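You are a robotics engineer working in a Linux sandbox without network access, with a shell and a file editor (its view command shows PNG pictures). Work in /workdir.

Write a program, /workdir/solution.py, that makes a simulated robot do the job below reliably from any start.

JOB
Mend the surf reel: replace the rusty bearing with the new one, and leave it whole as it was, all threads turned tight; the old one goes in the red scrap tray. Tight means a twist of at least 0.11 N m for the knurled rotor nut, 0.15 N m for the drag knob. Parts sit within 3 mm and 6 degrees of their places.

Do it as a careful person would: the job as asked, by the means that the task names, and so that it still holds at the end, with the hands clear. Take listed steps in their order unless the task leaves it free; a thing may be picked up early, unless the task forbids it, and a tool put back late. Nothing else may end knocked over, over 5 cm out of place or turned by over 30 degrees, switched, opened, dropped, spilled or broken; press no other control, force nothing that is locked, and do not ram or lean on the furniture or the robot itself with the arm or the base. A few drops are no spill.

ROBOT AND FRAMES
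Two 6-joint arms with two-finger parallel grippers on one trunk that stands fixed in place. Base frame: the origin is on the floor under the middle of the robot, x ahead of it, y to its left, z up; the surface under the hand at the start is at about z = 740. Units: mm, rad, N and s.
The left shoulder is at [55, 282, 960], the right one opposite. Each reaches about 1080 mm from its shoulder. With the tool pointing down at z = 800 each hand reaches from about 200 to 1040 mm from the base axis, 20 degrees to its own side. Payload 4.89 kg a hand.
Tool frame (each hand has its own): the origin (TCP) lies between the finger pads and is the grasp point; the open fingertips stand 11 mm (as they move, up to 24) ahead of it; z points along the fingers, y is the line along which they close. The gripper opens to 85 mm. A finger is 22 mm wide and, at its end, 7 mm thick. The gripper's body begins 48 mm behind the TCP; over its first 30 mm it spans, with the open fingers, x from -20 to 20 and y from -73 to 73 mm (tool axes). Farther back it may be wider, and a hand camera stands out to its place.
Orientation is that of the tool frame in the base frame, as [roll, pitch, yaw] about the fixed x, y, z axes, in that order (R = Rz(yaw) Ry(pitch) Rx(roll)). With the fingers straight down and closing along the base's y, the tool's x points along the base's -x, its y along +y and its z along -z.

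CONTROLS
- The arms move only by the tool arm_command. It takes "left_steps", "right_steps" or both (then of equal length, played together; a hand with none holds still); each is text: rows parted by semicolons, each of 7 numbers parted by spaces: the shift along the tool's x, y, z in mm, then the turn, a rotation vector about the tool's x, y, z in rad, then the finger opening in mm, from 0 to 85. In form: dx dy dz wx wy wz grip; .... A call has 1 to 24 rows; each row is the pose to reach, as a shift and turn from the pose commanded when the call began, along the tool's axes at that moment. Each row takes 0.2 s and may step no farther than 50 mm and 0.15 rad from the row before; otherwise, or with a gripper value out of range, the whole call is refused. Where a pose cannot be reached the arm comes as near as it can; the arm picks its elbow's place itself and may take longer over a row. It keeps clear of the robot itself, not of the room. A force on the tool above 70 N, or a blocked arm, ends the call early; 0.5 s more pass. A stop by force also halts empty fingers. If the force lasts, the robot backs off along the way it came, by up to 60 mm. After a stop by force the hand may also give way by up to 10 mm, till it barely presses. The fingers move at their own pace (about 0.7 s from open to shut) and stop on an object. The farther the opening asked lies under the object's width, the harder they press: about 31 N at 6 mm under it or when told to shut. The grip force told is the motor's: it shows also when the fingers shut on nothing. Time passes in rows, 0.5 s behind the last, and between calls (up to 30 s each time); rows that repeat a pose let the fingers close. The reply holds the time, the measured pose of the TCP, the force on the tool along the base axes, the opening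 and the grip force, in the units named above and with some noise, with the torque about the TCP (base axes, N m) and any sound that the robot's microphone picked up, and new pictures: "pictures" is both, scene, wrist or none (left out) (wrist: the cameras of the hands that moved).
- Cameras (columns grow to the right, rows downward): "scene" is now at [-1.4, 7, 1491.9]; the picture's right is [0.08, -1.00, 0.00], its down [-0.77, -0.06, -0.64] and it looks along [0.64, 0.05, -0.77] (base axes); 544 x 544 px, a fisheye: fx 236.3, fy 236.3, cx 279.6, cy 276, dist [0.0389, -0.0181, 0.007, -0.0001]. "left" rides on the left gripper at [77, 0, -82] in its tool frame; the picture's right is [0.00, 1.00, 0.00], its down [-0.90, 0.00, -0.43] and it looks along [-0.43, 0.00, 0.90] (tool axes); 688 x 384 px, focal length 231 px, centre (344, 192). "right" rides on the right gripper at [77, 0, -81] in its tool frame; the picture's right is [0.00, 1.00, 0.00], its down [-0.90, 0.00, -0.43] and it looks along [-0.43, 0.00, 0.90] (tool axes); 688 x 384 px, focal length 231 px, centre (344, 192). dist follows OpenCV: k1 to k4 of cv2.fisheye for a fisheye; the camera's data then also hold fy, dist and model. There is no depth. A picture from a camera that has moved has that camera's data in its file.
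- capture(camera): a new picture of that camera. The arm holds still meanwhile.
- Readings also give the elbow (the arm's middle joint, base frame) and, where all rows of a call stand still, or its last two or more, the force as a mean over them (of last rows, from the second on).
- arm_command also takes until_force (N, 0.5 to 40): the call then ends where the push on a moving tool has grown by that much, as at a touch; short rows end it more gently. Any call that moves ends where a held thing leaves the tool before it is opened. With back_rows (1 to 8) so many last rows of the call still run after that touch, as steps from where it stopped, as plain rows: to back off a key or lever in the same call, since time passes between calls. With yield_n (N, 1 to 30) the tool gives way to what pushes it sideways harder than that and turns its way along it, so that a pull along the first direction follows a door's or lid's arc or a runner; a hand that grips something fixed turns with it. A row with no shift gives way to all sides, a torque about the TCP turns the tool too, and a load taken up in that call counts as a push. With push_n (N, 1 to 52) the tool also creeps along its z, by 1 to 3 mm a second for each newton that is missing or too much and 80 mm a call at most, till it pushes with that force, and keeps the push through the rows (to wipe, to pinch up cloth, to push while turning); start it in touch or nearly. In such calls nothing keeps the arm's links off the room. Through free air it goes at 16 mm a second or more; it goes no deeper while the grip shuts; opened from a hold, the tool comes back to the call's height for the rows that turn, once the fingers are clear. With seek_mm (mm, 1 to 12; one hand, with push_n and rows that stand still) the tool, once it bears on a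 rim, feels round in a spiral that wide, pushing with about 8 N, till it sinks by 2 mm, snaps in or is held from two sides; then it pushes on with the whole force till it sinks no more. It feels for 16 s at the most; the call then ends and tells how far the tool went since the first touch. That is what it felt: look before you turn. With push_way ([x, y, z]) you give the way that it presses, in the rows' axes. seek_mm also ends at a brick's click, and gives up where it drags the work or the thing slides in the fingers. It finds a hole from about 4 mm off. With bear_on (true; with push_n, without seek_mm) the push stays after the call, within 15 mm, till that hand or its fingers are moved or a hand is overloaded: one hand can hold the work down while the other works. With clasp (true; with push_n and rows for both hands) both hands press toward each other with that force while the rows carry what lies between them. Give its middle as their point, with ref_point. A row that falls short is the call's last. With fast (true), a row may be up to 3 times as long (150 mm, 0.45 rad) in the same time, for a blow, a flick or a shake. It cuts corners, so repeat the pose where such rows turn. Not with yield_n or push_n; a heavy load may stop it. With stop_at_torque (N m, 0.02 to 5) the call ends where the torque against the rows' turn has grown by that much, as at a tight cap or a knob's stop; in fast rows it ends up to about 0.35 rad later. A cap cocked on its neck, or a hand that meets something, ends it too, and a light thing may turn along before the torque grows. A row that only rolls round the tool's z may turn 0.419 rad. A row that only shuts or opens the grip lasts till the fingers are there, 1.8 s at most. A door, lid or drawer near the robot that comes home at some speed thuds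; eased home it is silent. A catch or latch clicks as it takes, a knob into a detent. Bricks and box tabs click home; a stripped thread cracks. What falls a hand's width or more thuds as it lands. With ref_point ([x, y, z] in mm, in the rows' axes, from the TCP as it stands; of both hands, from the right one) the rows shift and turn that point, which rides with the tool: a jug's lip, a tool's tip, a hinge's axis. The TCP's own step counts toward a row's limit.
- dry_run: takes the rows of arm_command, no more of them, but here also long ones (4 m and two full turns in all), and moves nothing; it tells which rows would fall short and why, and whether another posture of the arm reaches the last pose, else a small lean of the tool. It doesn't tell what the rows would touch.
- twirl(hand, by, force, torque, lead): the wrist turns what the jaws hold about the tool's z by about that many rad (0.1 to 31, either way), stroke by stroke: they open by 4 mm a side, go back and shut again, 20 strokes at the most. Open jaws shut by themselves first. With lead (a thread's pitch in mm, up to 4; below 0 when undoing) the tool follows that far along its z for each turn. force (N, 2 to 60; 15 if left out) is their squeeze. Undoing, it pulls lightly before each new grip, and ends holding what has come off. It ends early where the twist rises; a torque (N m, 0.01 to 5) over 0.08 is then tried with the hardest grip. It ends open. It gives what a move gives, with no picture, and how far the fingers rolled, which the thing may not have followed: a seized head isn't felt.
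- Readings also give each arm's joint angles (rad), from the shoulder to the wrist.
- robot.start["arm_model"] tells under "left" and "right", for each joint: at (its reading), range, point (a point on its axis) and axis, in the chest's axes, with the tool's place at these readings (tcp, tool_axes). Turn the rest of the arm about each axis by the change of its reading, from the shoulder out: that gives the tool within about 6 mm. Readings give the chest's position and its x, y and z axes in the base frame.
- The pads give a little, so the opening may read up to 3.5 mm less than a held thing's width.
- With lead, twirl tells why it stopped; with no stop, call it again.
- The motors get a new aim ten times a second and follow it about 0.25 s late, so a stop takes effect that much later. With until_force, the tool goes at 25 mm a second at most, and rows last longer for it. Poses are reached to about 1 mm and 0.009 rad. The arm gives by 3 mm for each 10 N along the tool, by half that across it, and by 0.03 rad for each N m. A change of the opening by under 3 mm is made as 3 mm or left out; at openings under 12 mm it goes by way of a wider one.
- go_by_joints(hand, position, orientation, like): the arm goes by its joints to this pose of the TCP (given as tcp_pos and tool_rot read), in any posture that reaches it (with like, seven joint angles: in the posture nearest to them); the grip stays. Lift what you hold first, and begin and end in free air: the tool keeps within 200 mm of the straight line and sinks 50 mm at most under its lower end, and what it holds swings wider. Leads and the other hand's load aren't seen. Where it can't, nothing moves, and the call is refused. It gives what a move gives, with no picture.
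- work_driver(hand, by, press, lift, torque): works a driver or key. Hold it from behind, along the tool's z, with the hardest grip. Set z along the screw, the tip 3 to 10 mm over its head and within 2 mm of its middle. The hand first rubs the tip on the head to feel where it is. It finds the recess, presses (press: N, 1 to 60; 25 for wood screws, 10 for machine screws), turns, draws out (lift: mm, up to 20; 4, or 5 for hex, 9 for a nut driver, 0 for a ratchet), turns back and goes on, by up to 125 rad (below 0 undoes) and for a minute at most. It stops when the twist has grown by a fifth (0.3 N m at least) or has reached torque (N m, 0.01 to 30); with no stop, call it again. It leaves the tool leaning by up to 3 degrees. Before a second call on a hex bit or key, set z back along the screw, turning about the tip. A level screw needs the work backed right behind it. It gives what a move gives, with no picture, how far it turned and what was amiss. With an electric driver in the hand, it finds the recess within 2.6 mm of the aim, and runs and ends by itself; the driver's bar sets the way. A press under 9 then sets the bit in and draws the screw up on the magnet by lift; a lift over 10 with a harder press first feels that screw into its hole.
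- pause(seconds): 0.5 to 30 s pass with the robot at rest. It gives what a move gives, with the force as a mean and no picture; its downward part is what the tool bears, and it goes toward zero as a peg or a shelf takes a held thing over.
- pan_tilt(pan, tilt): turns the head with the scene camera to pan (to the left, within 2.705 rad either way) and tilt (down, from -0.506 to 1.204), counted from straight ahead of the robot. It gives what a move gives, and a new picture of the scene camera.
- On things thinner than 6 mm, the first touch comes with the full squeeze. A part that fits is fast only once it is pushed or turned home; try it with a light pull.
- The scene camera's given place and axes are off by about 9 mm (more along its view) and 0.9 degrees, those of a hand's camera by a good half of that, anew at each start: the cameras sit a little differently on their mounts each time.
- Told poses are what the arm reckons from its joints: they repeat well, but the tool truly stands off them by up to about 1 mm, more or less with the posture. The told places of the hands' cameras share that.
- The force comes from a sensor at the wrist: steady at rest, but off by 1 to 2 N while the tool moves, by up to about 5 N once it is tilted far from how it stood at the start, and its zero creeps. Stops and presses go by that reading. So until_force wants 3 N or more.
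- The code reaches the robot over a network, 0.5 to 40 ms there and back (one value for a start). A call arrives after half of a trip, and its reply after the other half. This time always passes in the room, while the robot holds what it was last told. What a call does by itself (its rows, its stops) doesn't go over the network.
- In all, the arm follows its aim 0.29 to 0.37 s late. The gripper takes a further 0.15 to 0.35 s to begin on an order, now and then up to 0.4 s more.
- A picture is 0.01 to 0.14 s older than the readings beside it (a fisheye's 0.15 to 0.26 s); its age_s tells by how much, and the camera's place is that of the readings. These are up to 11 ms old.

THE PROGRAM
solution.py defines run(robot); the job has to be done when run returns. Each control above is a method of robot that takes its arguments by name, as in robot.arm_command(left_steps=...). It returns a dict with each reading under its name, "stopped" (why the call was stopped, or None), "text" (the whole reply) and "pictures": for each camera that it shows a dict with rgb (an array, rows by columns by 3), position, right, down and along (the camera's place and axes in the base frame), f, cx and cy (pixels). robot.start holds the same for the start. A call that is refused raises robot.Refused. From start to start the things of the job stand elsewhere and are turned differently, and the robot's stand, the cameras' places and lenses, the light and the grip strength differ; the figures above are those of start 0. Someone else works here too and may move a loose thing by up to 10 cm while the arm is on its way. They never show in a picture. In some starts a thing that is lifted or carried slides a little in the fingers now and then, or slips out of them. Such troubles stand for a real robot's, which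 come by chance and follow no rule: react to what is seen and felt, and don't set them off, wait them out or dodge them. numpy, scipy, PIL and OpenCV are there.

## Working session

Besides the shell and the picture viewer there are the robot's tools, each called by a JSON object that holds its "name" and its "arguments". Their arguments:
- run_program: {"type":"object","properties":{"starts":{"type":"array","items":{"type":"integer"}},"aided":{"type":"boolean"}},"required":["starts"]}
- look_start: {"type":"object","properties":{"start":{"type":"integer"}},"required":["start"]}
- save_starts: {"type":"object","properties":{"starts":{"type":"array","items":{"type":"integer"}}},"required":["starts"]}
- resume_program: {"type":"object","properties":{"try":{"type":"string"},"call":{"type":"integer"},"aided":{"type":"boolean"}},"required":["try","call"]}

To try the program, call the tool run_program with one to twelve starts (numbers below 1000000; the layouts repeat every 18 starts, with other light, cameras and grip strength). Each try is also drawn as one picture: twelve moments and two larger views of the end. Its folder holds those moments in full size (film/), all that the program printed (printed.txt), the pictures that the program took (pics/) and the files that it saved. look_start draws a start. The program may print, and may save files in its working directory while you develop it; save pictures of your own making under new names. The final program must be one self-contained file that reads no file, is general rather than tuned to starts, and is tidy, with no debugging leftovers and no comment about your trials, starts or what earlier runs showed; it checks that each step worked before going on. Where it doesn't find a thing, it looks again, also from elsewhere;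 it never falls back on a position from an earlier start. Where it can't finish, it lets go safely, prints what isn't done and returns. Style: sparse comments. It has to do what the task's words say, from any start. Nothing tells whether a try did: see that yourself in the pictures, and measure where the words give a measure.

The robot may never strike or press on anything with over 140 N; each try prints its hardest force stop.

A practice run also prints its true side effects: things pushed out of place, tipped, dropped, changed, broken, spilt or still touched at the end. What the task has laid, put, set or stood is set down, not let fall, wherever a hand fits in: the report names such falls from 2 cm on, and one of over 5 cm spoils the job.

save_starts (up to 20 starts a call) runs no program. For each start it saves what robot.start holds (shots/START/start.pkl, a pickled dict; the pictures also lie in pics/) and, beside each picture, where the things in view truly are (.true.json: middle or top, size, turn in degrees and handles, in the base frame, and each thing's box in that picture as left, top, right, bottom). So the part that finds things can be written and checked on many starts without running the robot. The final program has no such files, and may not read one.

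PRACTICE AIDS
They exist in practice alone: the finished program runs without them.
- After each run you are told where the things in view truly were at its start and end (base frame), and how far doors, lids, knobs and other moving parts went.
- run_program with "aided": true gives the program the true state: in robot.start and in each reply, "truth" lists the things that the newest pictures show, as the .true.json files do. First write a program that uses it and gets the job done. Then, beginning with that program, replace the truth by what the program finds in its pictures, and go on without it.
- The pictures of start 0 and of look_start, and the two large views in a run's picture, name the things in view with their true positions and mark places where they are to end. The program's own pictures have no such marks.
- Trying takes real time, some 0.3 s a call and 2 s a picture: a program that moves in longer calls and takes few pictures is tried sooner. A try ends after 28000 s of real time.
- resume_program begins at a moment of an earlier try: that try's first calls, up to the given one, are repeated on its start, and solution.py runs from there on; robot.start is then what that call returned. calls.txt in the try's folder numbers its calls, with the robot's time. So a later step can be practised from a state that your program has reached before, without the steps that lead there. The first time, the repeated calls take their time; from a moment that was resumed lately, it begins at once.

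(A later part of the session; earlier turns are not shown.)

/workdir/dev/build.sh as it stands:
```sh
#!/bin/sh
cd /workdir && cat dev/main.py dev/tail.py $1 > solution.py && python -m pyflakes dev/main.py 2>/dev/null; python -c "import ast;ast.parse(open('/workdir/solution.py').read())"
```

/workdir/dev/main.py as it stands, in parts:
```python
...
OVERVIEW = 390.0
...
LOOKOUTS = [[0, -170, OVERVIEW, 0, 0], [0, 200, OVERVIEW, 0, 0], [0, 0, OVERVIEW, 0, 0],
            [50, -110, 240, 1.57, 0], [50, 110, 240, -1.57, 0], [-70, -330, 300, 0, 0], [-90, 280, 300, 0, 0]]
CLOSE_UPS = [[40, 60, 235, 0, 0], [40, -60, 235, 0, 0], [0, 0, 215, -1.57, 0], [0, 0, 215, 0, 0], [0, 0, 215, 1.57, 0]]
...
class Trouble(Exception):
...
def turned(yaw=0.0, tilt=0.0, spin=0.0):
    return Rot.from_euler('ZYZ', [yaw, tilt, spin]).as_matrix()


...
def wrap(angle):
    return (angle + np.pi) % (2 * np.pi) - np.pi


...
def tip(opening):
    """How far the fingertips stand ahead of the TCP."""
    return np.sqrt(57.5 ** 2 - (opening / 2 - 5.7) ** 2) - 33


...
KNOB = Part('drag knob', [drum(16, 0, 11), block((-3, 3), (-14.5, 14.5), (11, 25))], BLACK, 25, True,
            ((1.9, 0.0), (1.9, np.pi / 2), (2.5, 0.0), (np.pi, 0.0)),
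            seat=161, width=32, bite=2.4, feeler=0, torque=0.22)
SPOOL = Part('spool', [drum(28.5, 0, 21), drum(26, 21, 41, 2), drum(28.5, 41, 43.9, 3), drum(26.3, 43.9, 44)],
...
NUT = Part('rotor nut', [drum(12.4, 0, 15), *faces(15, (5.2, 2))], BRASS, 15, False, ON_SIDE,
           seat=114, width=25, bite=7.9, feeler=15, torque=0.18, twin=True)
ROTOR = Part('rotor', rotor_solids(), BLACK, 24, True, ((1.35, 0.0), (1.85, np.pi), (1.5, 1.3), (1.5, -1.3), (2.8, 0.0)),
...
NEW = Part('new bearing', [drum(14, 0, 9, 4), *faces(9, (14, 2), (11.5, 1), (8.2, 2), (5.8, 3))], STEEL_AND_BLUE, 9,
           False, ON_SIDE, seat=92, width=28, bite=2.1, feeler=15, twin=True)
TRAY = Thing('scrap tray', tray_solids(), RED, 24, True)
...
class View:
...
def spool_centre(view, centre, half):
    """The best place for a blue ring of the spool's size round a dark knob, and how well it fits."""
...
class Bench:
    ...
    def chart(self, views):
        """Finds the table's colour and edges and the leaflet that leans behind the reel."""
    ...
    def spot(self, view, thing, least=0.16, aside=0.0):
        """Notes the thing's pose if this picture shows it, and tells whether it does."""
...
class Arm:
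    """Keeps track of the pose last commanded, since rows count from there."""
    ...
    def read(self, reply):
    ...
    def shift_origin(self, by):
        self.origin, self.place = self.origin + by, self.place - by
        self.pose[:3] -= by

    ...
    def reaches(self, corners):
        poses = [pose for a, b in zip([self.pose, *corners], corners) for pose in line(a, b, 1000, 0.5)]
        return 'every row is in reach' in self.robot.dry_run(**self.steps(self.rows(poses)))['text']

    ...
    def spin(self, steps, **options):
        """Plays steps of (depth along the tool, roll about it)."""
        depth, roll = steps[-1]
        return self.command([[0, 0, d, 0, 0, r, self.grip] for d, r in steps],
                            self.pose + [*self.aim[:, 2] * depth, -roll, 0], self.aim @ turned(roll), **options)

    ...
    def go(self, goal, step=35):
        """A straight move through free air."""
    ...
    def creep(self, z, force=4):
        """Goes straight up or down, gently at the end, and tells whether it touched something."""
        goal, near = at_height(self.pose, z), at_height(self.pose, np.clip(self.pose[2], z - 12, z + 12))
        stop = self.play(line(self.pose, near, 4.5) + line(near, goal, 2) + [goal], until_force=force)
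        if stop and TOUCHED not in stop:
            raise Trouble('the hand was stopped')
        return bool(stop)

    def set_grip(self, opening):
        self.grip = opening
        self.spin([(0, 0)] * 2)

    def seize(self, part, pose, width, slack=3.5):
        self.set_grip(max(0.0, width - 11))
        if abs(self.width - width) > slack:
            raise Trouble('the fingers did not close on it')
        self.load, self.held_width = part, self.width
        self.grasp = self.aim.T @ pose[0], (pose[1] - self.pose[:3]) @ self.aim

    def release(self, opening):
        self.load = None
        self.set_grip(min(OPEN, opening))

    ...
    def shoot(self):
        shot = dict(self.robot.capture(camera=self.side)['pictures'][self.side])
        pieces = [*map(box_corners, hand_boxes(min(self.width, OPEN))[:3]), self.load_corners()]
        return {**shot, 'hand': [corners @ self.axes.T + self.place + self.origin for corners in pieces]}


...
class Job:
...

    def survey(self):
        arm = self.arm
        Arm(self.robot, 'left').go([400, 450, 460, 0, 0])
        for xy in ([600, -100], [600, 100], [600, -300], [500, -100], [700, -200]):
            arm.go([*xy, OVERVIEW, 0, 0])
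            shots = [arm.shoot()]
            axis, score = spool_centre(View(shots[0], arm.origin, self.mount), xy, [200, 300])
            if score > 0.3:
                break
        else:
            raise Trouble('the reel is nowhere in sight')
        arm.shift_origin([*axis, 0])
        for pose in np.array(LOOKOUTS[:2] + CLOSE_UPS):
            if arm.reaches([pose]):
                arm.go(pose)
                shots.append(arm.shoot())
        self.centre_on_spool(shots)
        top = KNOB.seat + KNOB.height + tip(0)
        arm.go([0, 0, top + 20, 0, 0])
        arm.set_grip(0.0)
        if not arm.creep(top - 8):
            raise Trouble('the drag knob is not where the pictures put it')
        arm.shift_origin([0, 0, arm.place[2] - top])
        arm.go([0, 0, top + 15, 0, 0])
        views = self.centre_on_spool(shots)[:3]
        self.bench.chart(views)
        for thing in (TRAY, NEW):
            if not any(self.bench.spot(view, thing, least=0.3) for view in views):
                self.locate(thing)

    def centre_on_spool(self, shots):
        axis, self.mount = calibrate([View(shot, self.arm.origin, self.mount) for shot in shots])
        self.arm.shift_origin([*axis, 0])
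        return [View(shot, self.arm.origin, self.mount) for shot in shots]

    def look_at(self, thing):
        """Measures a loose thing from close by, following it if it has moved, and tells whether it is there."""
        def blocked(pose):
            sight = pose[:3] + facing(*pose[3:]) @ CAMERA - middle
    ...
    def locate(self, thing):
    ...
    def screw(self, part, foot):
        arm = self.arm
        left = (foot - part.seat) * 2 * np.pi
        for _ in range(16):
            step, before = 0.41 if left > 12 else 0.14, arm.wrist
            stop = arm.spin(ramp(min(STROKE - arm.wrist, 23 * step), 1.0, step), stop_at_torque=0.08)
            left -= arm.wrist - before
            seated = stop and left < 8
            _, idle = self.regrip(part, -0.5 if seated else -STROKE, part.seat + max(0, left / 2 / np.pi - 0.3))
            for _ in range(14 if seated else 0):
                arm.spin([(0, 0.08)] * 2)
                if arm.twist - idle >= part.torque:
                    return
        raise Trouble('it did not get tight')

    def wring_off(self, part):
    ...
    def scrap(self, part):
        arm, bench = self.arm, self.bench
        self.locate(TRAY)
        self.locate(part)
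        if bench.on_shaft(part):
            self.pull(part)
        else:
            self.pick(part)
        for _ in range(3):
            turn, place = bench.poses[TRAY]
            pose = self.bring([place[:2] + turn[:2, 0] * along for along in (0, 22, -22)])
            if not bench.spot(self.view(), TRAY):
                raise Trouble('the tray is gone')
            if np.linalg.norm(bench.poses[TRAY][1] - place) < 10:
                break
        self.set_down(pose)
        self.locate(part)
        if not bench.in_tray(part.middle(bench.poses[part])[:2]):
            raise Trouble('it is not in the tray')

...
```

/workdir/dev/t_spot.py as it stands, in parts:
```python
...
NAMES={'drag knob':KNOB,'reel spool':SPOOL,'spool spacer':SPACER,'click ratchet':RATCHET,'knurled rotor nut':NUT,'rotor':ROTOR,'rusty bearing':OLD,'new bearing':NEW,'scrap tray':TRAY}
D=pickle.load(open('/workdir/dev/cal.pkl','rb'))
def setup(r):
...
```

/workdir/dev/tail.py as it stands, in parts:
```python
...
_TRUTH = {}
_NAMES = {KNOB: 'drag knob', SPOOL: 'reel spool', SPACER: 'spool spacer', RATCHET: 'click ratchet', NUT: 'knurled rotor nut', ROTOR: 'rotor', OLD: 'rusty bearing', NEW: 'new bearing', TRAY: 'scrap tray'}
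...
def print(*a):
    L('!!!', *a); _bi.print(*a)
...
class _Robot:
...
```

{"name": "resume_program", "arguments": {"try": "022_start3", "call": 365, "aided": true}}

```text
start 3: the program ran to its end; ended at 838 s after 92 calls; force stops 0; side effects: none; picture: runs/024_start3/film.png
truly, at the start (base frame, mm): new bearing middle [698.0, 196.0, 744.0], turned -127.0 degrees; rotor middle [700.0, -100.0, 866.0], turned -90.0 degrees; reel spool middle [692.0, -100.0, 879.0], turned -90.0 degrees; drag knob middle [692.0, -100.0, 913.0], turned -90.0 degrees; red scrap tray top [687.0, 86.0, 744.0], turned 150.0 degrees; locking peg middle [505.0, 508.0, 750.0], turned 0.0 degrees; locking peg middle [605.0, 508.0, 750.0], turned 0.0 degrees; scrap tray middle [687.0, 86.0, 752.0], turned 150.0 degrees; wing nut middle [420.0, 508.0, 750.0], turned 0.0 degrees
truly, at the end (base frame, mm): new bearing middle [692.0, -100.0, 836.0], turned -128.0 degrees; rotor middle [700.0, -100.0, 866.0], turned -91.0 degrees; click ratchet middle [737.0, -219.0, 743.0], turned -53.0 degrees; spool spacer middle [602.0, -278.0, 743.0], turned -44.0 degrees; reel spool middle [722.0, -308.0, 762.0], turned -89.0 degrees; knurled rotor nut middle [692.0, -100.0, 862.0], turned -161.0 degrees; drag knob middle [663.0, -234.0, 752.0], turned -142.0 degrees; red scrap tray top [687.0, 86.0, 744.0], turned 150.0 degrees; scrap tray middle [687.0, 86.0, 752.0], turned 150.0 degrees; leaflet middle [916.0, 5.0, 883.0], turned -90.0 degrees
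knurled rotor nut yaw -153.0 -0.10/-153 -0.10/-153 -0.01/-153 -0.15/-153 -0.15/-151 -0.12/-148 -0.09/-145 -0.09/-142 -0.08/-139 -0.04/-136 -0.04/-133 -0.02/-130 0.01/-128 -0.01/-125 0.00/-122 0.00/-119 | 0.03/-122 0.01/-125 0.04/-128 0.04/-130 0.05/-133 0.04/-136 0.08/-139 0.11/-142 0.12/-145 0.17/-147 0.18/-150 0.20/-153 0.19/-155 0.22/-158 0.20/-161 0.33/-161 0.35/-161 0.30/-161 0.28/-161 0.24/-161 0.18/-161 0.16/-161 0.11/-161 0.10/-161 0.23/-161 0.27/-161 0.40/-161 0.31/-161 0.27/-161 0.26/-161 0.21/-161 0.18/-161 0.04/-161 0.05/-161 0.06/-161 0.27/-161 0.35/-161 0.35/-161 0.32/-161 0.28/-161 |
```

```bash
cd /workdir; cat > dev/exp1.py <<'E'


def run(robot):
    job = Job(_Robot(robot)); arm = job.arm
    arm.shift_origin(np.array([692.07, -98.86, -0.62]))
    part = KNOB if arm.place[2] > 215 else NUT
    name = _NAMES[part]
    arm.go([0, 0, 230, 2.0, 0]); arm.set_grip(part.spread); arm.creep(part.seat + part.hold, force=7)
    def yaw():
        r = job.robot.capture(camera='right'); return '%d,%d' % (_TRUTH[name]['yaw'], _TRUTH['reel spool']['yaw'])
    def twist(n):
        v = []
        for _ in range(n):
            arm.spin([(0, 0)]); v.append(arm.twist)
        return np.mean(v), np.std(v)
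    idle, sd = twist(16)
    out = ['%s yaw %s idle %.3f sd %.3f' % (name, yaw(), idle, sd)]
    arm.seize(part, (turned(), np.zeros(3)), part.width)
    for sign, n in ((1, 22), (-1, 28)):
        for k in range(n):
            arm.spin([(0, sign * 0.075), (0, sign * 0.15), (0, sign * 0.15)])
            out.append('%.2f/%s' % (twist(5)[0] - idle, yaw()))
        out.append('|')
    arm.release(part.spread)
    _bi.print(' '.join(out), twist(16))
E
dev/build.sh dev/exp1.py
```

```text
(no output)
```

{"name": "resume_program", "arguments": {"try": "022_start3", "call": 519, "aided": true}}

```text
start 3: the program ran to its end; ended at 1375 s after 388 calls; force stops 0; side effects: none; picture: runs/025_start3/film.png
truly, at the start (base frame, mm): new bearing middle [698.0, 196.0, 744.0], turned -127.0 degrees; rotor middle [700.0, -100.0, 866.0], turned -90.0 degrees; reel spool middle [692.0, -100.0, 879.0], turned -90.0 degrees; drag knob middle [692.0, -100.0, 913.0], turned -90.0 degrees; red scrap tray top [687.0, 86.0, 744.0], turned 150.0 degrees; locking peg middle [505.0, 508.0, 750.0], turned 0.0 degrees; locking peg middle [605.0, 508.0, 750.0], turned 0.0 degrees; scrap tray middle [687.0, 86.0, 752.0], turned 150.0 degrees; wing nut middle [420.0, 508.0, 750.0], turned 0.0 degrees
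truly, at the end (base frame, mm): rotor middle [700.0, -100.0, 866.0], turned -91.0 degrees; reel spool middle [692.0, -100.0, 879.0], turned -62.0 degrees; drag knob middle [692.0, -100.0, 914.0], turned 144.0 degrees; rusty bearing middle [687.0, 87.0, 748.0], turned -73.0 degrees; red scrap tray top [687.0, 86.0, 744.0], turned 150.0 degrees; leaflet middle [916.0, 5.0, 883.0], turned -90.0 degrees; scrap tray middle [687.0, 86.0, 752.0], turned 150.0 degrees
drag knob yaw 84,-97 idle -0.004 sd 0.005 0.10/82,-100 0.14/79,-103 0.11/76,-106 0.15/72,-109 0.14/70,-112 0.07/68,-114 0.13/67,-115 0.08/66,-116 0.14/64,-118 0.19/61,-121 0.18/58,-124 0.09/56,-126 0.10/54,-128 0.08/54,-128 0.19/51,-131 0.19/48,-134 0.18/44,-138 0.22/41,-141 0.17/39,-144 0.17/37,-145 0.15/36,-146 0.20/34,-148 | -0.06/38,-144 -0.07/42,-141 -0.09/46,-137 -0.06/50,-133 -0.04/52,-130 -0.06/55,-128 0.00/58,-124 -0.05/62,-121 -0.06/66,-117 -0.05/70,-113 -0.06/75,-109 -0.03/79,-105 -0.04/82,-102 -0.05/84,-99 -0.03/86,-97 -0.01/89,-95 -0.04/93,-91 -0.06/96,-87 -0.04/100,-83 -0.03/104,-79 -0.05/108,-76 -0.07/111,-73 0.01/113,-70 -0.04/116,-68 -0.04/118,-66 -0.02/126,-63 -0.03/135,-62 -0.03/144,-62 | (np.float64(-0.01375), np.float64(0.004841229182759271))
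```

```bash
cd /workdir; cat > dev/exp1.py <<'E'


def run(robot):
    job = Job(_Robot(robot)); arm = job.arm
    arm.shift_origin(np.array([692.07, -98.86, -0.62]))
    part = KNOB
    name = _NAMES[part]
    def yaw():
        r = job.robot.capture(camera='right'); return '%d,%d' % (_TRUTH[name]['yaw'], _TRUTH['reel spool']['yaw'])
    arm.go([0, 0, 230, 0, 0]); yaw()
    y = wrap(2 * np.radians(_TRUTH[name]['yaw'])) / 2
    y = y if y < 0 else y - np.pi
    arm.go([0, 0, 230, y, 0]); arm.set_grip(30); arm.creep(174 + 24.4, force=7)
    def twist(n):
        v = []
        for _ in range(n):
            arm.spin([(0, 0)]); v.append(arm.twist)
        return np.mean(v)
    idle = twist(4)
    out = ['%s yaw %s idle %.3f' % (name, yaw(), idle)]
    arm.set_grip(0); out.append('w %.1f' % arm.width)
    for sign, n in ((-1, 14), (1, 44), (-1, 34)):
        for k in range(n):
            arm.spin([(0, sign * 0.08)] * 2); t = arm.twist - idle
            out.append('%.2f/%s' % (t, yaw()))
            if t > 0.55: break
        out.append('| j %.2f w %.1f |' % (arm.wrist, arm.width))
    arm.release(part.spread)
    _bi.print(' '.join(out), twist(4))
E
dev/build.sh dev/exp1.py; sed -n 26,31p runs/022_start3/calls.txt; sed -n 10,16p runs/022_start3/log.txt | cut -c1-150
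```

```text
26 30.1 s arm_command
27 32.3 s arm_command
28 33.4 s arm_command
29 34.1 s dry_run
30 35.8 s arm_command
31 36.9 s arm_command
   origin [692.07 -98.85 740.  ] mount [-0.02  7.01 -4.69  0.23 -0.23  0.18] TRUE [-0.07 -1.15] yaw -90.0 tilt 0 foot [161. 186.]
   #25 t28 n14 g85  [  0.63  -0.35 230.  ] j0.28 F [0.3, 0.0, 0.1] T-0.03 w 85.2  
   #26 t30 n2 g0  [  0.63  -0.35 230.  ] j0.28 F [0.32, -0.32, 0.04] T-0.03 w 0.0  
   #27 t32 n11 g0 {'until_force': 4} [  0.73  -0.25 209.6 ] j0.28 F [0.4, -0.5, 1.8] T-0.03 w 0.0 TOUCH 
   #28 t33 n2 g0  [  0.03  -0.55 225.02] j0.28 F [-0.3, -0.4, -0.2] T-0.04 w 0.0  
   origin [692.07 -98.86 739.38] mount [-0.04  6.73 -4.15  0.23 -0.22  0.16] TRUE [-0.07 -1.14] yaw -90.0 tilt 0 foot [161. 186.]
   spot 0 pic 1 scrap tray True ([ -4.66 188.14] yaw 150 tilt 0 m0.81 s1.00) TRUE [ -5.07 184.86] yaw 150.0 tilt 0 foot [ 0. 24.]
```

{"name": "resume_program", "arguments": {"try": "022_start3", "call": 28, "aided": true}}

```text
start 3: the program ran to its end; ended at 135 s after 160 calls; force stops 0; side effects: none; picture: runs/026_start3/film.png
truly, at the start (base frame, mm): new bearing middle [698.0, 196.0, 744.0], turned -127.0 degrees; rotor middle [700.0, -100.0, 866.0], turned -90.0 degrees; reel spool middle [692.0, -100.0, 879.0], turned -90.0 degrees; drag knob middle [692.0, -100.0, 913.0], turned -90.0 degrees; red scrap tray top [687.0, 86.0, 744.0], turned 150.0 degrees; locking peg middle [505.0, 508.0, 750.0], turned 0.0 degrees; locking peg middle [605.0, 508.0, 750.0], turned 0.0 degrees; scrap tray middle [687.0, 86.0, 752.0], turned 150.0 degrees; wing nut middle [420.0, 508.0, 750.0], turned 0.0 degrees
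truly, at the end (base frame, mm): new bearing middle [698.0, 196.0, 744.0], turned -127.0 degrees; rotor middle [700.0, -100.0, 866.0], turned -90.0 degrees; reel spool middle [692.0, -100.0, 879.0], turned -80.0 degrees; drag knob middle [692.0, -100.0, 914.0], turned 20.0 degrees; red scrap tray top [687.0, 86.0, 744.0], turned 150.0 degrees; leaflet middle [916.0, 5.0, 883.0], turned -90.0 degrees; scrap tray middle [687.0, 86.0, 752.0], turned 150.0 degrees
drag knob yaw -90,-90 idle -0.028 w 6.8 -0.04/-86,-89 -0.04/-81,-87 -0.03/-77,-87 -0.02/-72,-86 -0.01/-67,-85 -0.04/-63,-84 -0.03/-58,-83 -0.04/-53,-83 -0.02/-49,-82 -0.01/-44,-81 -0.03/-40,-81 -0.02/-35,-80 -0.03/-30,-80 -0.02/-26,-79 | j 0.73 w 7.2 | 0.03/-30,-79 0.02/-35,-80 0.02/-39,-80 0.02/-44,-80 0.03/-49,-81 0.02/-53,-82 0.02/-58,-83 0.04/-62,-83 0.01/-67,-84 0.04/-71,-85 0.06/-76,-86 0.04/-81,-87 0.07/-85,-88 0.10/-90,-90 0.08/-94,-91 0.10/-98,-92 0.14/-103,-94 0.19/-107,-96 0.24/-112,-98 0.30/-116,-99 0.37/-120,-101 0.43/-124,-104 0.52/-129,-106 0.70/-132,-108 | j 2.62 w 7.6 | -0.22/-132,-108 -0.49/-129,-106 -0.41/-124,-104 -0.36/-119,-102 -0.27/-114,-99 -0.19/-109,-97 -0.13/-104,-95 -0.10/-99,-94 -0.08/-95,-92 -0.03/-90,-91 -0.05/-86,-89 -0.03/-81,-88 -0.01/-76,-87 -0.02/-72,-86 -0.02/-67,-86 -0.01/-63,-85 -0.02/-58,-84 -0.02/-53,-84 -0.01/-49,-83 -0.03/-44,-82 -0.03/-40,-82 -0.03/-35,-81 -0.02/-30,-81 -0.04/-26,-81 -0.04/-21,-80 -0.02/-17,-80 -0.00/-12,-80 -0.04/-8,-80 -0.03/-3,-80 -0.03/2,-80 -0.02/6,-80 -0.01/10,-80 -0.01/15,-80 -0.05/20,-80 | j -0.07 w 6.8 | -0.05499999999999999
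```

```bash
cd /workdir; sed -i 's/for sign, n in ((-1, 14), (1, 44), (-1, 34)):/for sign, n in ((1, 56), (-1, 20)):/; s/y = y if y < 0 else y - np.pi/y = y if y > 0 else y + np.pi/' dev/exp1.py; dev/build.sh dev/exp1.py; awk '/> put_on drag/{p=1} p' runs/022_start3/log.txt | grep -E "slide_on|until_force|stop_at|TRUE|spot" | cut -c1-190; grep -A6 "> feel" runs/022_start*/log.txt | grep TOUCH | awk '{print $1, $7,$8,$9,$10,$11}' | cut -c1-100
```

```text
     spot 11 pic 18 drag knob True ([ -28.59 -133.77] yaw 133 tilt 0 m0.56 s1.00) TRUE [ -29.07 -135.14] yaw -142.0 tilt 0 foot [ 0. 25.]
     TRUE [ -29.07 -135.14] yaw -142.0 tilt 0 foot [ 0. 25.]
     #448 t889 n22 g45 {'until_force': 7} [ -28.07 -133.94   25.92] j0.09 F [-0.7, 0.2, 0.6] T0.00 w 45.2  
     #449 t890 n1 g45 {'until_force': 7} [ -28.07 -133.94   26.02] j0.09 F [-0.74, 0.07, 0.51] T0.00 w 45.2  
     TRUE [ -30.07 -134.14] yaw -142.0 tilt 0 foot [ 85. 110.]
   > slide_on drag knob
     #455 t900 n9 g21 {'until_force': 4} [  0.83  -0.34 194.02] j-0.28 F [0.5, -0.9, -0.1] T-0.02 w 31.6 TOUCH 
     TRUE [-0.07 -1.14] yaw -110.0 tilt 0 foot [168. 193.]
     #456 t902 n8 g21 {'stop_at_torque': 0.08} [ -0.17  -1.24 196.52] j2.85 F [-0.6, -3.3, 3.8] T0.00 w 31.6  
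     #461 t914 n14 g21 {'stop_at_torque': 0.08} [  0.13  -1.14 193.82] j2.85 F [-0.2, -2.6, 2.8] T0.01 w 31.2  
     #466 t926 n14 g21 {'stop_at_torque': 0.08} [  0.03  -1.04 192.82] j2.85 F [0.0, -3.2, 2.1] T0.00 w 31.6  
     #471 t938 n14 g21 {'stop_at_torque': 0.08} [ -0.17  -1.44 191.92] j2.85 F [-0.3, -3.3, 0.2] T0.00 w 32.0  
     #476 t951 n14 g21 {'stop_at_torque': 0.08} [  0.23  -1.04 190.82] j2.85 F [-0.4, -3.6, 0.4] T0.01 w 31.6  
     #481 t968 n23 g21 {'stop_at_torque': 0.08} [ -0.07  -1.24 190.82] j0.37 F [0.4, -2.9, 1.8] T0.00 w 31.6  
     #486 t980 n23 g21 {'stop_at_torque': 0.08} [  0.13  -1.34 189.82] j0.37 F [-0.9, -3.4, 2.6] T0.01 w 30.8  
     #491 t994 n23 g21 {'stop_at_torque': 0.08} [  0.13  -1.44 189.42] j0.37 F [-1.2, -3.7, 2.1] T0.02 w 30.8  
     #496 t1009 n23 g21 {'stop_at_torque': 0.08} [  0.23  -1.34 188.42] j0.37 F [-1.2, -3.7, 2.9] T-0.01 w 31.6  
     #501 t1022 n23 g21 {'stop_at_torque': 0.08} [  0.13  -0.84 188.62] j-1.09 F [1.4, 0.1, 0.7] T-0.50 w 31.6 TORQ 
     TRUE [-0.07 -1.14] yaw 84.0 tilt 0 foot [161. 186.]
     #517 t1043 n10 g0 {'until_force': 4} [  0.13  -0.14 210.52] j0.27 F [-0.6, 0.0, 1.2] T-0.01 w 0.0 TOUCH 
     TRUE [-0.07 -1.14] yaw 84.0 tilt 0 foot [161. 186.]
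   TRUE [-0.07 -1.14] yaw 84.0 tilt 0 foot [161. 186.]
runs/022_start0/log.txt- 4} [ 0.98 -0. 125.62]
runs/022_start0/log.txt- 4} [ 0.28 0.5 138.32]
runs/022_start0/log.txt- 4} [ 0.48 0.3 153.82]
runs/022_start0/log.txt- 4} [ 0.48 0.2 160.42]
runs/022_start0/log.txt- 4} [ 0.18 -0. 166.62]
runs/022_start0/log.txt- 4} [ -0.02 0.4 186.12]
runs/022_start0/log.txt- 4} [ 0.08 0.2 210.22]
runs/022_start16/log.txt- 4} [ 0.08 0.02 125.82]
runs/022_start16/log.txt- 4} [ 0.28 0.72 138.72]
runs/022_start16/log.txt- 4} [ -0.02 -0.18 154.02]
runs/022_start16/log.txt- 4} [ -0.02 0.12 160.62]
runs/022_start16/log.txt- 4} [ 0.48 0.62 166.62]
runs/022_start16/log.txt- 4} [ -0.42 0.22 185.72]
runs/022_start16/log.txt- 4} [ -0.52 -0.08 186.32]
runs/022_start16/log.txt- 4} [ 0.28 -0.38 210.32]
runs/022_start3/log.txt- 4} [ 0.03 0.46 166.72]
runs/022_start3/log.txt- 4} [ 0.13 -0.04 160.12]
runs/022_start3/log.txt- 4} [ -0.27 0.06 125.92]
runs/022_start3/log.txt- 4} [ 0.23 0.36 138.82]
runs/022_start3/log.txt- 4} [ 0.33 0.36 154.22]
runs/022_start3/log.txt- 4} [ -0.07 -0.04 160.82]
runs/022_start3/log.txt- 4} [ 0.53 -0.24 166.82]
runs/022_start3/log.txt- 4} [ 0.13 0.46 186.12]
runs/022_start3/log.txt- 4} [ 0.13 -0.14 210.52]
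runs/022_start7/log.txt- 4} [ 0.38 0.22 125.62]
runs/022_start7/log.txt- 4} [ -0.22 0.02 138.42]
runs/022_start7/log.txt- 4} [ 0.08 0.22 153.92]
runs/022_start7/log.txt- 4} [ 0.28 -0.18 160.42]
runs/022_start7/log.txt- 4} [ -0.32 -0.38 166.82]
runs/022_start7/log.txt- 4} [ 0.68 -0.48 185.82]
runs/022_start7/log.txt- 4} [ 0.18 -0.08 210.32]
```

{"name": "resume_program", "arguments": {"try": "022_start3", "call": 519, "aided": true}}

```text
start 3: the program ran to its end; ended at 1102 s after 80 calls; force stops 0; side effects: none; picture: runs/027_start3/film.png
truly, at the start (base frame, mm): new bearing middle [698.0, 196.0, 744.0], turned -127.0 degrees; rotor middle [700.0, -100.0, 866.0], turned -90.0 degrees; reel spool middle [692.0, -100.0, 879.0], turned -90.0 degrees; drag knob middle [692.0, -100.0, 913.0], turned -90.0 degrees; red scrap tray top [687.0, 86.0, 744.0], turned 150.0 degrees; locking peg middle [505.0, 508.0, 750.0], turned 0.0 degrees; locking peg middle [605.0, 508.0, 750.0], turned 0.0 degrees; scrap tray middle [687.0, 86.0, 752.0], turned 150.0 degrees; wing nut middle [420.0, 508.0, 750.0], turned 0.0 degrees
truly, at the end (base frame, mm): rotor middle [700.0, -100.0, 866.0], turned -91.0 degrees; reel spool middle [692.0, -100.0, 879.0], turned -68.0 degrees; drag knob middle [692.0, -100.0, 914.0], turned 120.0 degrees; rusty bearing middle [687.0, 87.0, 748.0], turned -73.0 degrees; red scrap tray top [687.0, 86.0, 744.0], turned 150.0 degrees; leaflet middle [916.0, 5.0, 883.0], turned -90.0 degrees; scrap tray middle [687.0, 86.0, 752.0], turned 150.0 degrees
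drag knob yaw 84,-97 idle -0.033 w 7.2 0.33/81,-100 0.41/77,-105 0.42/72,-109 0.43/67,-114 0.40/63,-118 0.44/59,-122 0.45/54,-127 0.50/49,-131 0.52/45,-136 0.52/40,-140 0.52/36,-144 0.56/32,-149 | j -0.25 w 7.6 | -0.11/33,-148 -0.23/37,-144 -0.27/41,-140 -0.25/46,-135 -0.28/50,-131 -0.27/55,-126 -0.28/60,-121 -0.29/64,-117 -0.25/69,-113 -0.28/73,-108 -0.23/78,-103 -0.25/82,-99 -0.26/87,-94 -0.23/92,-90 -0.23/96,-85 -0.22/101,-81 -0.19/106,-77 -0.15/110,-74 -0.14/115,-71 -0.14/120,-68 | j -1.82 w 7.2 | -0.037500000000000006
```

```bash
cd /workdir; cat > dev/exp1.py <<'E'


def run(robot):
    job = Job(_Robot(robot)); arm = job.arm
    arm.shift_origin(np.array([692.07, -98.86, -0.62]) if arm.place[0] > 650 else np.array([593.02, -99.2, -0.52]))
    part = KNOB
    name = _NAMES[part]
    def yaw():
        r = job.robot.capture(camera='right'); t = _TRUTH[name]; return '%d,%d' % (t['yaw'], _TRUTH['reel spool']['yaw'])
    arm.go([0, 0, 230, 0, 0]); yaw()
    y = wrap(2 * np.radians(_TRUTH[name]['yaw'])) / 2
    y = y if y > 0 else y + np.pi
    arm.go([0, 0, 230, y - np.pi, 0]); arm.set_grip(30); arm.creep(174 + 24.4, force=7)
    def twist(n):
        v = []
        for _ in range(n):
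            arm.spin([(0, 0)]); v.append(arm.twist)
        return np.mean(v)
    idle = twist(4)
    out = ['%s yaw %s idle %.3f' % (name, yaw(), idle)]
    arm.set_grip(0); out.append('w %.1f' % arm.width)
    for sign, n in ((-1, 20), (1, 28)):
        for k in range(n):
            arm.spin([(0, sign * 0.075), (0, sign * 0.15), (0, sign * 0.15)]); t = arm.twist - idle
            out.append('%.2f/%s' % (t, yaw()))
            if t > 0.8 or arm.wrist > 2.9: break
        out.append('| j %.2f z %.1f F %.1f %s|' % (arm.wrist, arm.place[2], arm.push, _TRUTH[name]))
    arm.release(part.spread)
    _bi.print(' '.join(out), twist(4))
E
dev/build.sh dev/exp1.py; grep -h -i -E "crack|click|thud" runs/02[2-7]*/log.txt | grep -v "click ratchet" | cut -c1-220 | head; for s in 0 7 16; do awk '/> put_on drag/{p=1} p' runs/022_start$s/log.txt | grep -E "until_force|stop_at|TRUE" | cut -c1-150 | sed -n '5,8p;15,18p'; done
```

```text
     TRUE [ -31.02 -133.8 ] yaw -148.0 tilt 0 foot [ 85. 110.]
     #418 t813 n9 g21 {'until_force': 4} [  0.28   0.6  193.22] j-0.39 F [0.4, -0.1, 0.7] T0.02 w 31.5 TOUCH 
     TRUE [-1.02 -0.8 ] yaw -107.0 tilt 0 foot [167. 192.]
     #419 t816 n8 g21 {'stop_at_torque': 0.08} [ -1.92  -1.3  192.42] j2.84 F [-6.3, -7.0, 1.8] T0.06 w 31.5  
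     #454 t911 n23 g21 {'stop_at_torque': 0.08} [ -1.82  -0.2  187.02] j0.37 F [-5.7, -2.2, 2.0] T0.03 w 31.5  
     #459 t922 n23 g21 {'stop_at_torque': 0.08} [ -0.82  -0.8  187.02] j-1.21 F [0.4, 0.0, 0.1] T-0.45 w 31.5 TORQ 
     TRUE [-1.02 -0.8 ] yaw -86.0 tilt 0 foot [161. 186.]
     #473 t941 n10 g0 {'until_force': 4} [  0.08   0.2  210.22] j0.32 F [-0.6, -0.6, 1.5] T0.03 w 0.0 TOUCH 
     TRUE [ -30.02 -135.18] yaw -148.0 tilt 0 foot [ 85. 110.]
     #423 t811 n9 g21 {'until_force': 4} [  0.48   0.62 195.82] j-0.35 F [1.6, -0.1, 1.3] T-0.02 w 31.4 TOUCH 
     TRUE [-1.02 -0.18] yaw -111.0 tilt 0 foot [167. 192.]
     #425 t819 n8 g21 {'stop_at_torque': 0.08} [ -2.32  -1.08 192.52] j2.85 F [-10.1, -8.9, 5.8] T0.00 w 31.7  
     #460 t908 n23 g21 {'stop_at_torque': 0.08} [ -2.22   0.02 186.72] j0.37 F [-4.8, -4.1, 2.5] T0.00 w 31.7  
     #465 t919 n23 g21 {'stop_at_torque': 0.08} [ -0.72  -0.88 187.02] j-1.23 F [2.0, 1.1, 1.3] T-0.23 w 31.7 TORQ 
     TRUE [-1.02 -0.18] yaw -91.0 tilt 0 foot [161. 186.]
     #480 t938 n10 g0 {'until_force': 4} [  0.18  -0.08 210.32] j0.31 F [-0.6, -0.9, 2.2] T-0.01 w 0.0 TOUCH 
     TRUE [ -30.62 -136.18] yaw -145.0 tilt 1 foot [ 85. 110.]
     #432 t817 n9 g21 {'until_force': 4} [  0.58   0.82 195.42] j-0.37 F [0.3, 0.4, -0.1] T-0.01 w 31.6 TOUCH 
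     TRUE [0.38 0.82] yaw -106.0 tilt 0 foot [167. 192.]
     #434 t827 n8 g21 {'stop_at_torque': 0.08} [ -0.02   0.52 191.82] j2.85 F [-0.1, -1.2, 0.2] T0.01 w 31.6  
     #469 t913 n23 g21 {'stop_at_torque': 0.08} [  1.08   0.82 187.42] j0.37 F [3.2, 3.2, 1.5] T0.02 w 31.6  
     #474 t923 n23 g21 {'stop_at_torque': 0.08} [  0.28   0.32 187.02] j-1.18 F [-1.3, -1.9, 0.6] T-0.29 w 31.6 TORQ 
     TRUE [0.38 0.82] yaw -92.0 tilt 0 foot [161. 186.]
     #490 t944 n10 g0 {'until_force': 4} [  0.28  -0.38 210.32] j0.32 F [-0.2, -0.7, 1.2] T0.00 w 0.0 TOUCH 
```

{"name": "resume_program", "arguments": {"try": "022_start3", "call": 519, "aided": true}}

```text
start 3: the program ran to its end; ended at 1129 s after 110 calls; force stops 0; side effects: none; picture: runs/028_start3/film.png
truly, at the start (base frame, mm): new bearing middle [698.0, 196.0, 744.0], turned -127.0 degrees; rotor middle [700.0, -100.0, 866.0], turned -90.0 degrees; reel spool middle [692.0, -100.0, 879.0], turned -90.0 degrees; drag knob middle [692.0, -100.0, 913.0], turned -90.0 degrees; red scrap tray top [687.0, 86.0, 744.0], turned 150.0 degrees; locking peg middle [505.0, 508.0, 750.0], turned 0.0 degrees; locking peg middle [605.0, 508.0, 750.0], turned 0.0 degrees; scrap tray middle [687.0, 86.0, 752.0], turned 150.0 degrees; wing nut middle [420.0, 508.0, 750.0], turned 0.0 degrees
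truly, at the end (base frame, mm): rotor middle [700.0, -100.0, 866.0], turned -91.0 degrees; reel spool middle [692.0, -100.0, 879.0], turned -147.0 degrees; drag knob middle [692.0, -100.0, 914.0], turned 31.0 degrees; rusty bearing middle [687.0, 87.0, 748.0], turned -73.0 degrees; red scrap tray top [687.0, 86.0, 744.0], turned 150.0 degrees; leaflet middle [916.0, 5.0, 883.0], turned -90.0 degrees; scrap tray middle [687.0, 86.0, 752.0], turned 150.0 degrees
drag knob yaw 84,-97 idle -0.003 w 7.2 -0.39/91,-91 -0.29/100,-84 -0.21/109,-79 -0.17/118,-75 -0.12/126,-72 -0.04/135,-71 -0.06/144,-71 -0.05/153,-71 -0.05/161,-71 -0.04/170,-71 -0.04/178,-71 -0.04/-173,-71 -0.05/-165,-71 -0.05/-156,-71 -0.06/-147,-71 -0.04/-139,-71 -0.07/-130,-71 -0.05/-121,-71 -0.06/-113,-71 -0.04/-105,-71 | j -1.04 z 199.4 F 3.4 {'name': 'drag knob', 'centre': [692.0, -100.0, 914.0], 'size': [32.0, 32.0, 25.0], 'yaw': -105.0, 'tilt': 0, 'foot_top_z': [901.0, 926.0]}| 0.01/-113,-71 0.01/-121,-71 -0.01/-130,-71 0.01/-139,-71 0.01/-147,-71 0.00/-156,-71 0.00/-164,-71 0.00/-173,-71 -0.01/179,-71 -0.01/170,-71 0.01/162,-71 -0.01/153,-71 0.00/144,-71 -0.01/136,-71 0.00/127,-71 0.07/119,-72 0.21/111,-75 0.25/102,-80 0.32/94,-86 0.66/87,-92 0.67/80,-100 0.65/72,-108 0.65/64,-115 0.65/56,-123 0.66/49,-130 0.62/42,-137 0.63/35,-144 | j 2.99 z 199.0 F 2.1 {'name': 'drag knob', 'centre': [692.0, -100.0, 914.0], 'size': [32.0, 32.0, 25.0], 'yaw': 35.0, 'tilt': 0, 'foot_top_z': [901.0, 926.0]}| -0.0225
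```

{"name": "resume_program", "arguments": {"try": "022_start0", "call": 475, "aided": true}}

```text
start 0: the program ran to its end; ended at 1024 s after 112 calls; force stops 0; side effects: none; picture: runs/029_start0/film.png
truly, at the start (base frame, mm): new bearing middle [533.0, 24.0, 744.0], turned 53.0 degrees; rotor middle [600.0, -100.0, 866.0], turned -90.0 degrees; reel spool middle [592.0, -100.0, 879.0], turned -90.0 degrees; drag knob middle [592.0, -100.0, 913.0], turned -90.0 degrees; red scrap tray top [622.0, 140.0, 744.0], turned -90.0 degrees; scrap tray middle [622.0, 140.0, 752.0], turned -90.0 degrees; leaflet middle [800.0, 24.0, 883.0], turned -87.0 degrees
truly, at the end (base frame, mm): new bearing middle [592.0, -100.0, 837.0], turned 87.0 degrees; rotor middle [601.0, -100.0, 866.0], turned -93.0 degrees; reel spool middle [592.0, -100.0, 879.0], turned -146.0 degrees; drag knob middle [592.0, -100.0, 914.0], turned -140.0 degrees; rusty bearing middle [623.0, 139.0, 748.0], turned -90.0 degrees; red scrap tray top [622.0, 140.0, 744.0], turned -90.0 degrees; leaflet middle [800.0, 24.0, 883.0], turned -87.0 degrees; scrap tray middle [622.0, 140.0, 752.0], turned -90.0 degrees
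drag knob yaw -87,-94 idle 0.045 w 7.2 -0.39/-81,-88 -0.27/-72,-82 -0.18/-62,-77 -0.14/-54,-74 -0.06/-45,-73 -0.06/-36,-73 -0.03/-27,-73 -0.05/-19,-73 -0.04/-10,-73 -0.07/-2,-73 -0.03/7,-73 -0.03/16,-73 -0.05/24,-73 -0.06/33,-73 -0.04/42,-73 -0.03/50,-73 -0.04/58,-73 -0.05/67,-73 -0.04/76,-73 -0.05/84,-73 | j -1.15 z 199.1 F 2.7 {'name': 'drag knob', 'centre': [592.0, -100.0, 914.0], 'size': [32.0, 32.0, 25.0], 'yaw': 84.0, 'tilt': 0, 'foot_top_z': [901.0, 926.0]}| 0.03/76,-73 0.01/68,-73 0.03/59,-73 -0.02/51,-73 -0.02/42,-73 0.00/33,-73 0.01/25,-73 -0.02/16,-73 0.00/8,-73 0.00/-1,-73 0.03/-10,-73 -0.01/-18,-73 -0.01/-27,-73 0.00/-36,-73 -0.02/-44,-73 -0.01/-53,-73 0.16/-60,-75 0.18/-68,-79 0.29/-77,-84 0.56/-84,-90 0.55/-91,-97 0.58/-98,-104 0.58/-105,-111 0.56/-111,-118 0.59/-118,-124 0.58/-125,-131 0.59/-132,-138 0.60/-139,-144 | j 3.03 z 198.7 F 0.4 {'name': 'drag knob', 'centre': [592.0, -100.0, 914.0], 'size': [32.0, 32.0, 25.0], 'yaw': -139.0, 'tilt': 0, 'foot_top_z': [901.0, 926.0]}| 0.0175
```

```bash
cd /workdir && cat > dev/ed.py <<'E'
P='/workdir/dev/main.py'
s=open(P).read()
def rep(a,b):
    global s
    assert s.count(a)==1,(s.count(a),a)
    s=s.replace(a,b)
def between(a,b,new):
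    global s
    i=s.index(a); j=s.index(b,i)
    s=s[:i]+new+s[j:]
def save(): open(P,'w').write(s)
E
python - <<'E'
import sys; sys.path.insert(0,'/workdir/dev')
from ed import *
rep('''            for _ in range(14 if seated else 0):
                arm.spin([(0, 0.08)] * 2)
                if arm.twist - idle >= part.torque:
                    return
        raise Trouble('it did not get tight')
''','''            if seated and self.tighten(part, idle):
                return
        raise Trouble('it did not get tight')

    def tighten(self, part, idle):
        twists = []
        for _ in range(14):
            self.arm.spin([(0, 0.08)] * 2)
            twists.append(self.arm.twist - idle)
            if len(twists) >= 4 and np.mean(twists[-2:]) >= part.torque:
                return True
        return False
''')
rep("torque=0.22","torque=0.19"); rep("torque=0.18","torque=0.16")
rep('''            if np.linalg.norm(bench.poses[TRAY][1] - place) < 10:
                break
''','''            if np.linalg.norm(bench.poses[TRAY][1] - place) < 15:
                bench.poses[TRAY] = turn, place
                break
''')
between("    def survey(self):","    def centre_on_spool",'''    def survey(self):
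        Arm(self.robot, 'left').go([400, 450, 460, 0, 0])
        for xy in np.array([[600, -100], [600, 100], [600, -300], [500, -100], [700, -200]]):
            with suppress(*self.failures):
                views = self.find_reel(xy - self.arm.origin[:2])
                break
        else:
            raise Trouble('the reel was not found')
        self.bench.chart(views)
        for thing in (TRAY, NEW):
            if not any(self.bench.spot(view, thing, least=0.3) for view in views):
                self.locate(thing)

    def find_reel(self, xy):
        """Puts the origin under the shaft, starting with a look from over xy; returns the wide views."""
        arm = self.arm
        arm.go([*xy, OVERVIEW, 0, 0])
        shots = [arm.shoot()]
        axis, score = spool_centre(View(shots[0], arm.origin, self.mount), xy, [200, 300])
        if score < 0.3:
            raise Trouble('the reel is not in sight')
        arm.shift_origin([*axis, 0])
        for pose in np.array(LOOKOUTS[:2] + CLOSE_UPS):
            if arm.reaches([pose]):
                arm.go(pose)
                shots.append(arm.shoot())
        self.centre_on_spool(shots)
        top = KNOB.seat + KNOB.height + tip(0)
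        arm.go([0, 0, top + 20, 0, 0])
        arm.set_grip(0.0)
        touched, z = arm.creep(top - 8), arm.place[2]
        arm.go([0, 0, top + 20, 0, 0])
        if not touched:
            raise Trouble('the drag knob is not where the pictures put it')
        arm.shift_origin([0, 0, z - top])
        return self.centre_on_spool(shots)[:3]

''')
save()
E
dev/build.sh
```

```text
(no output)
```

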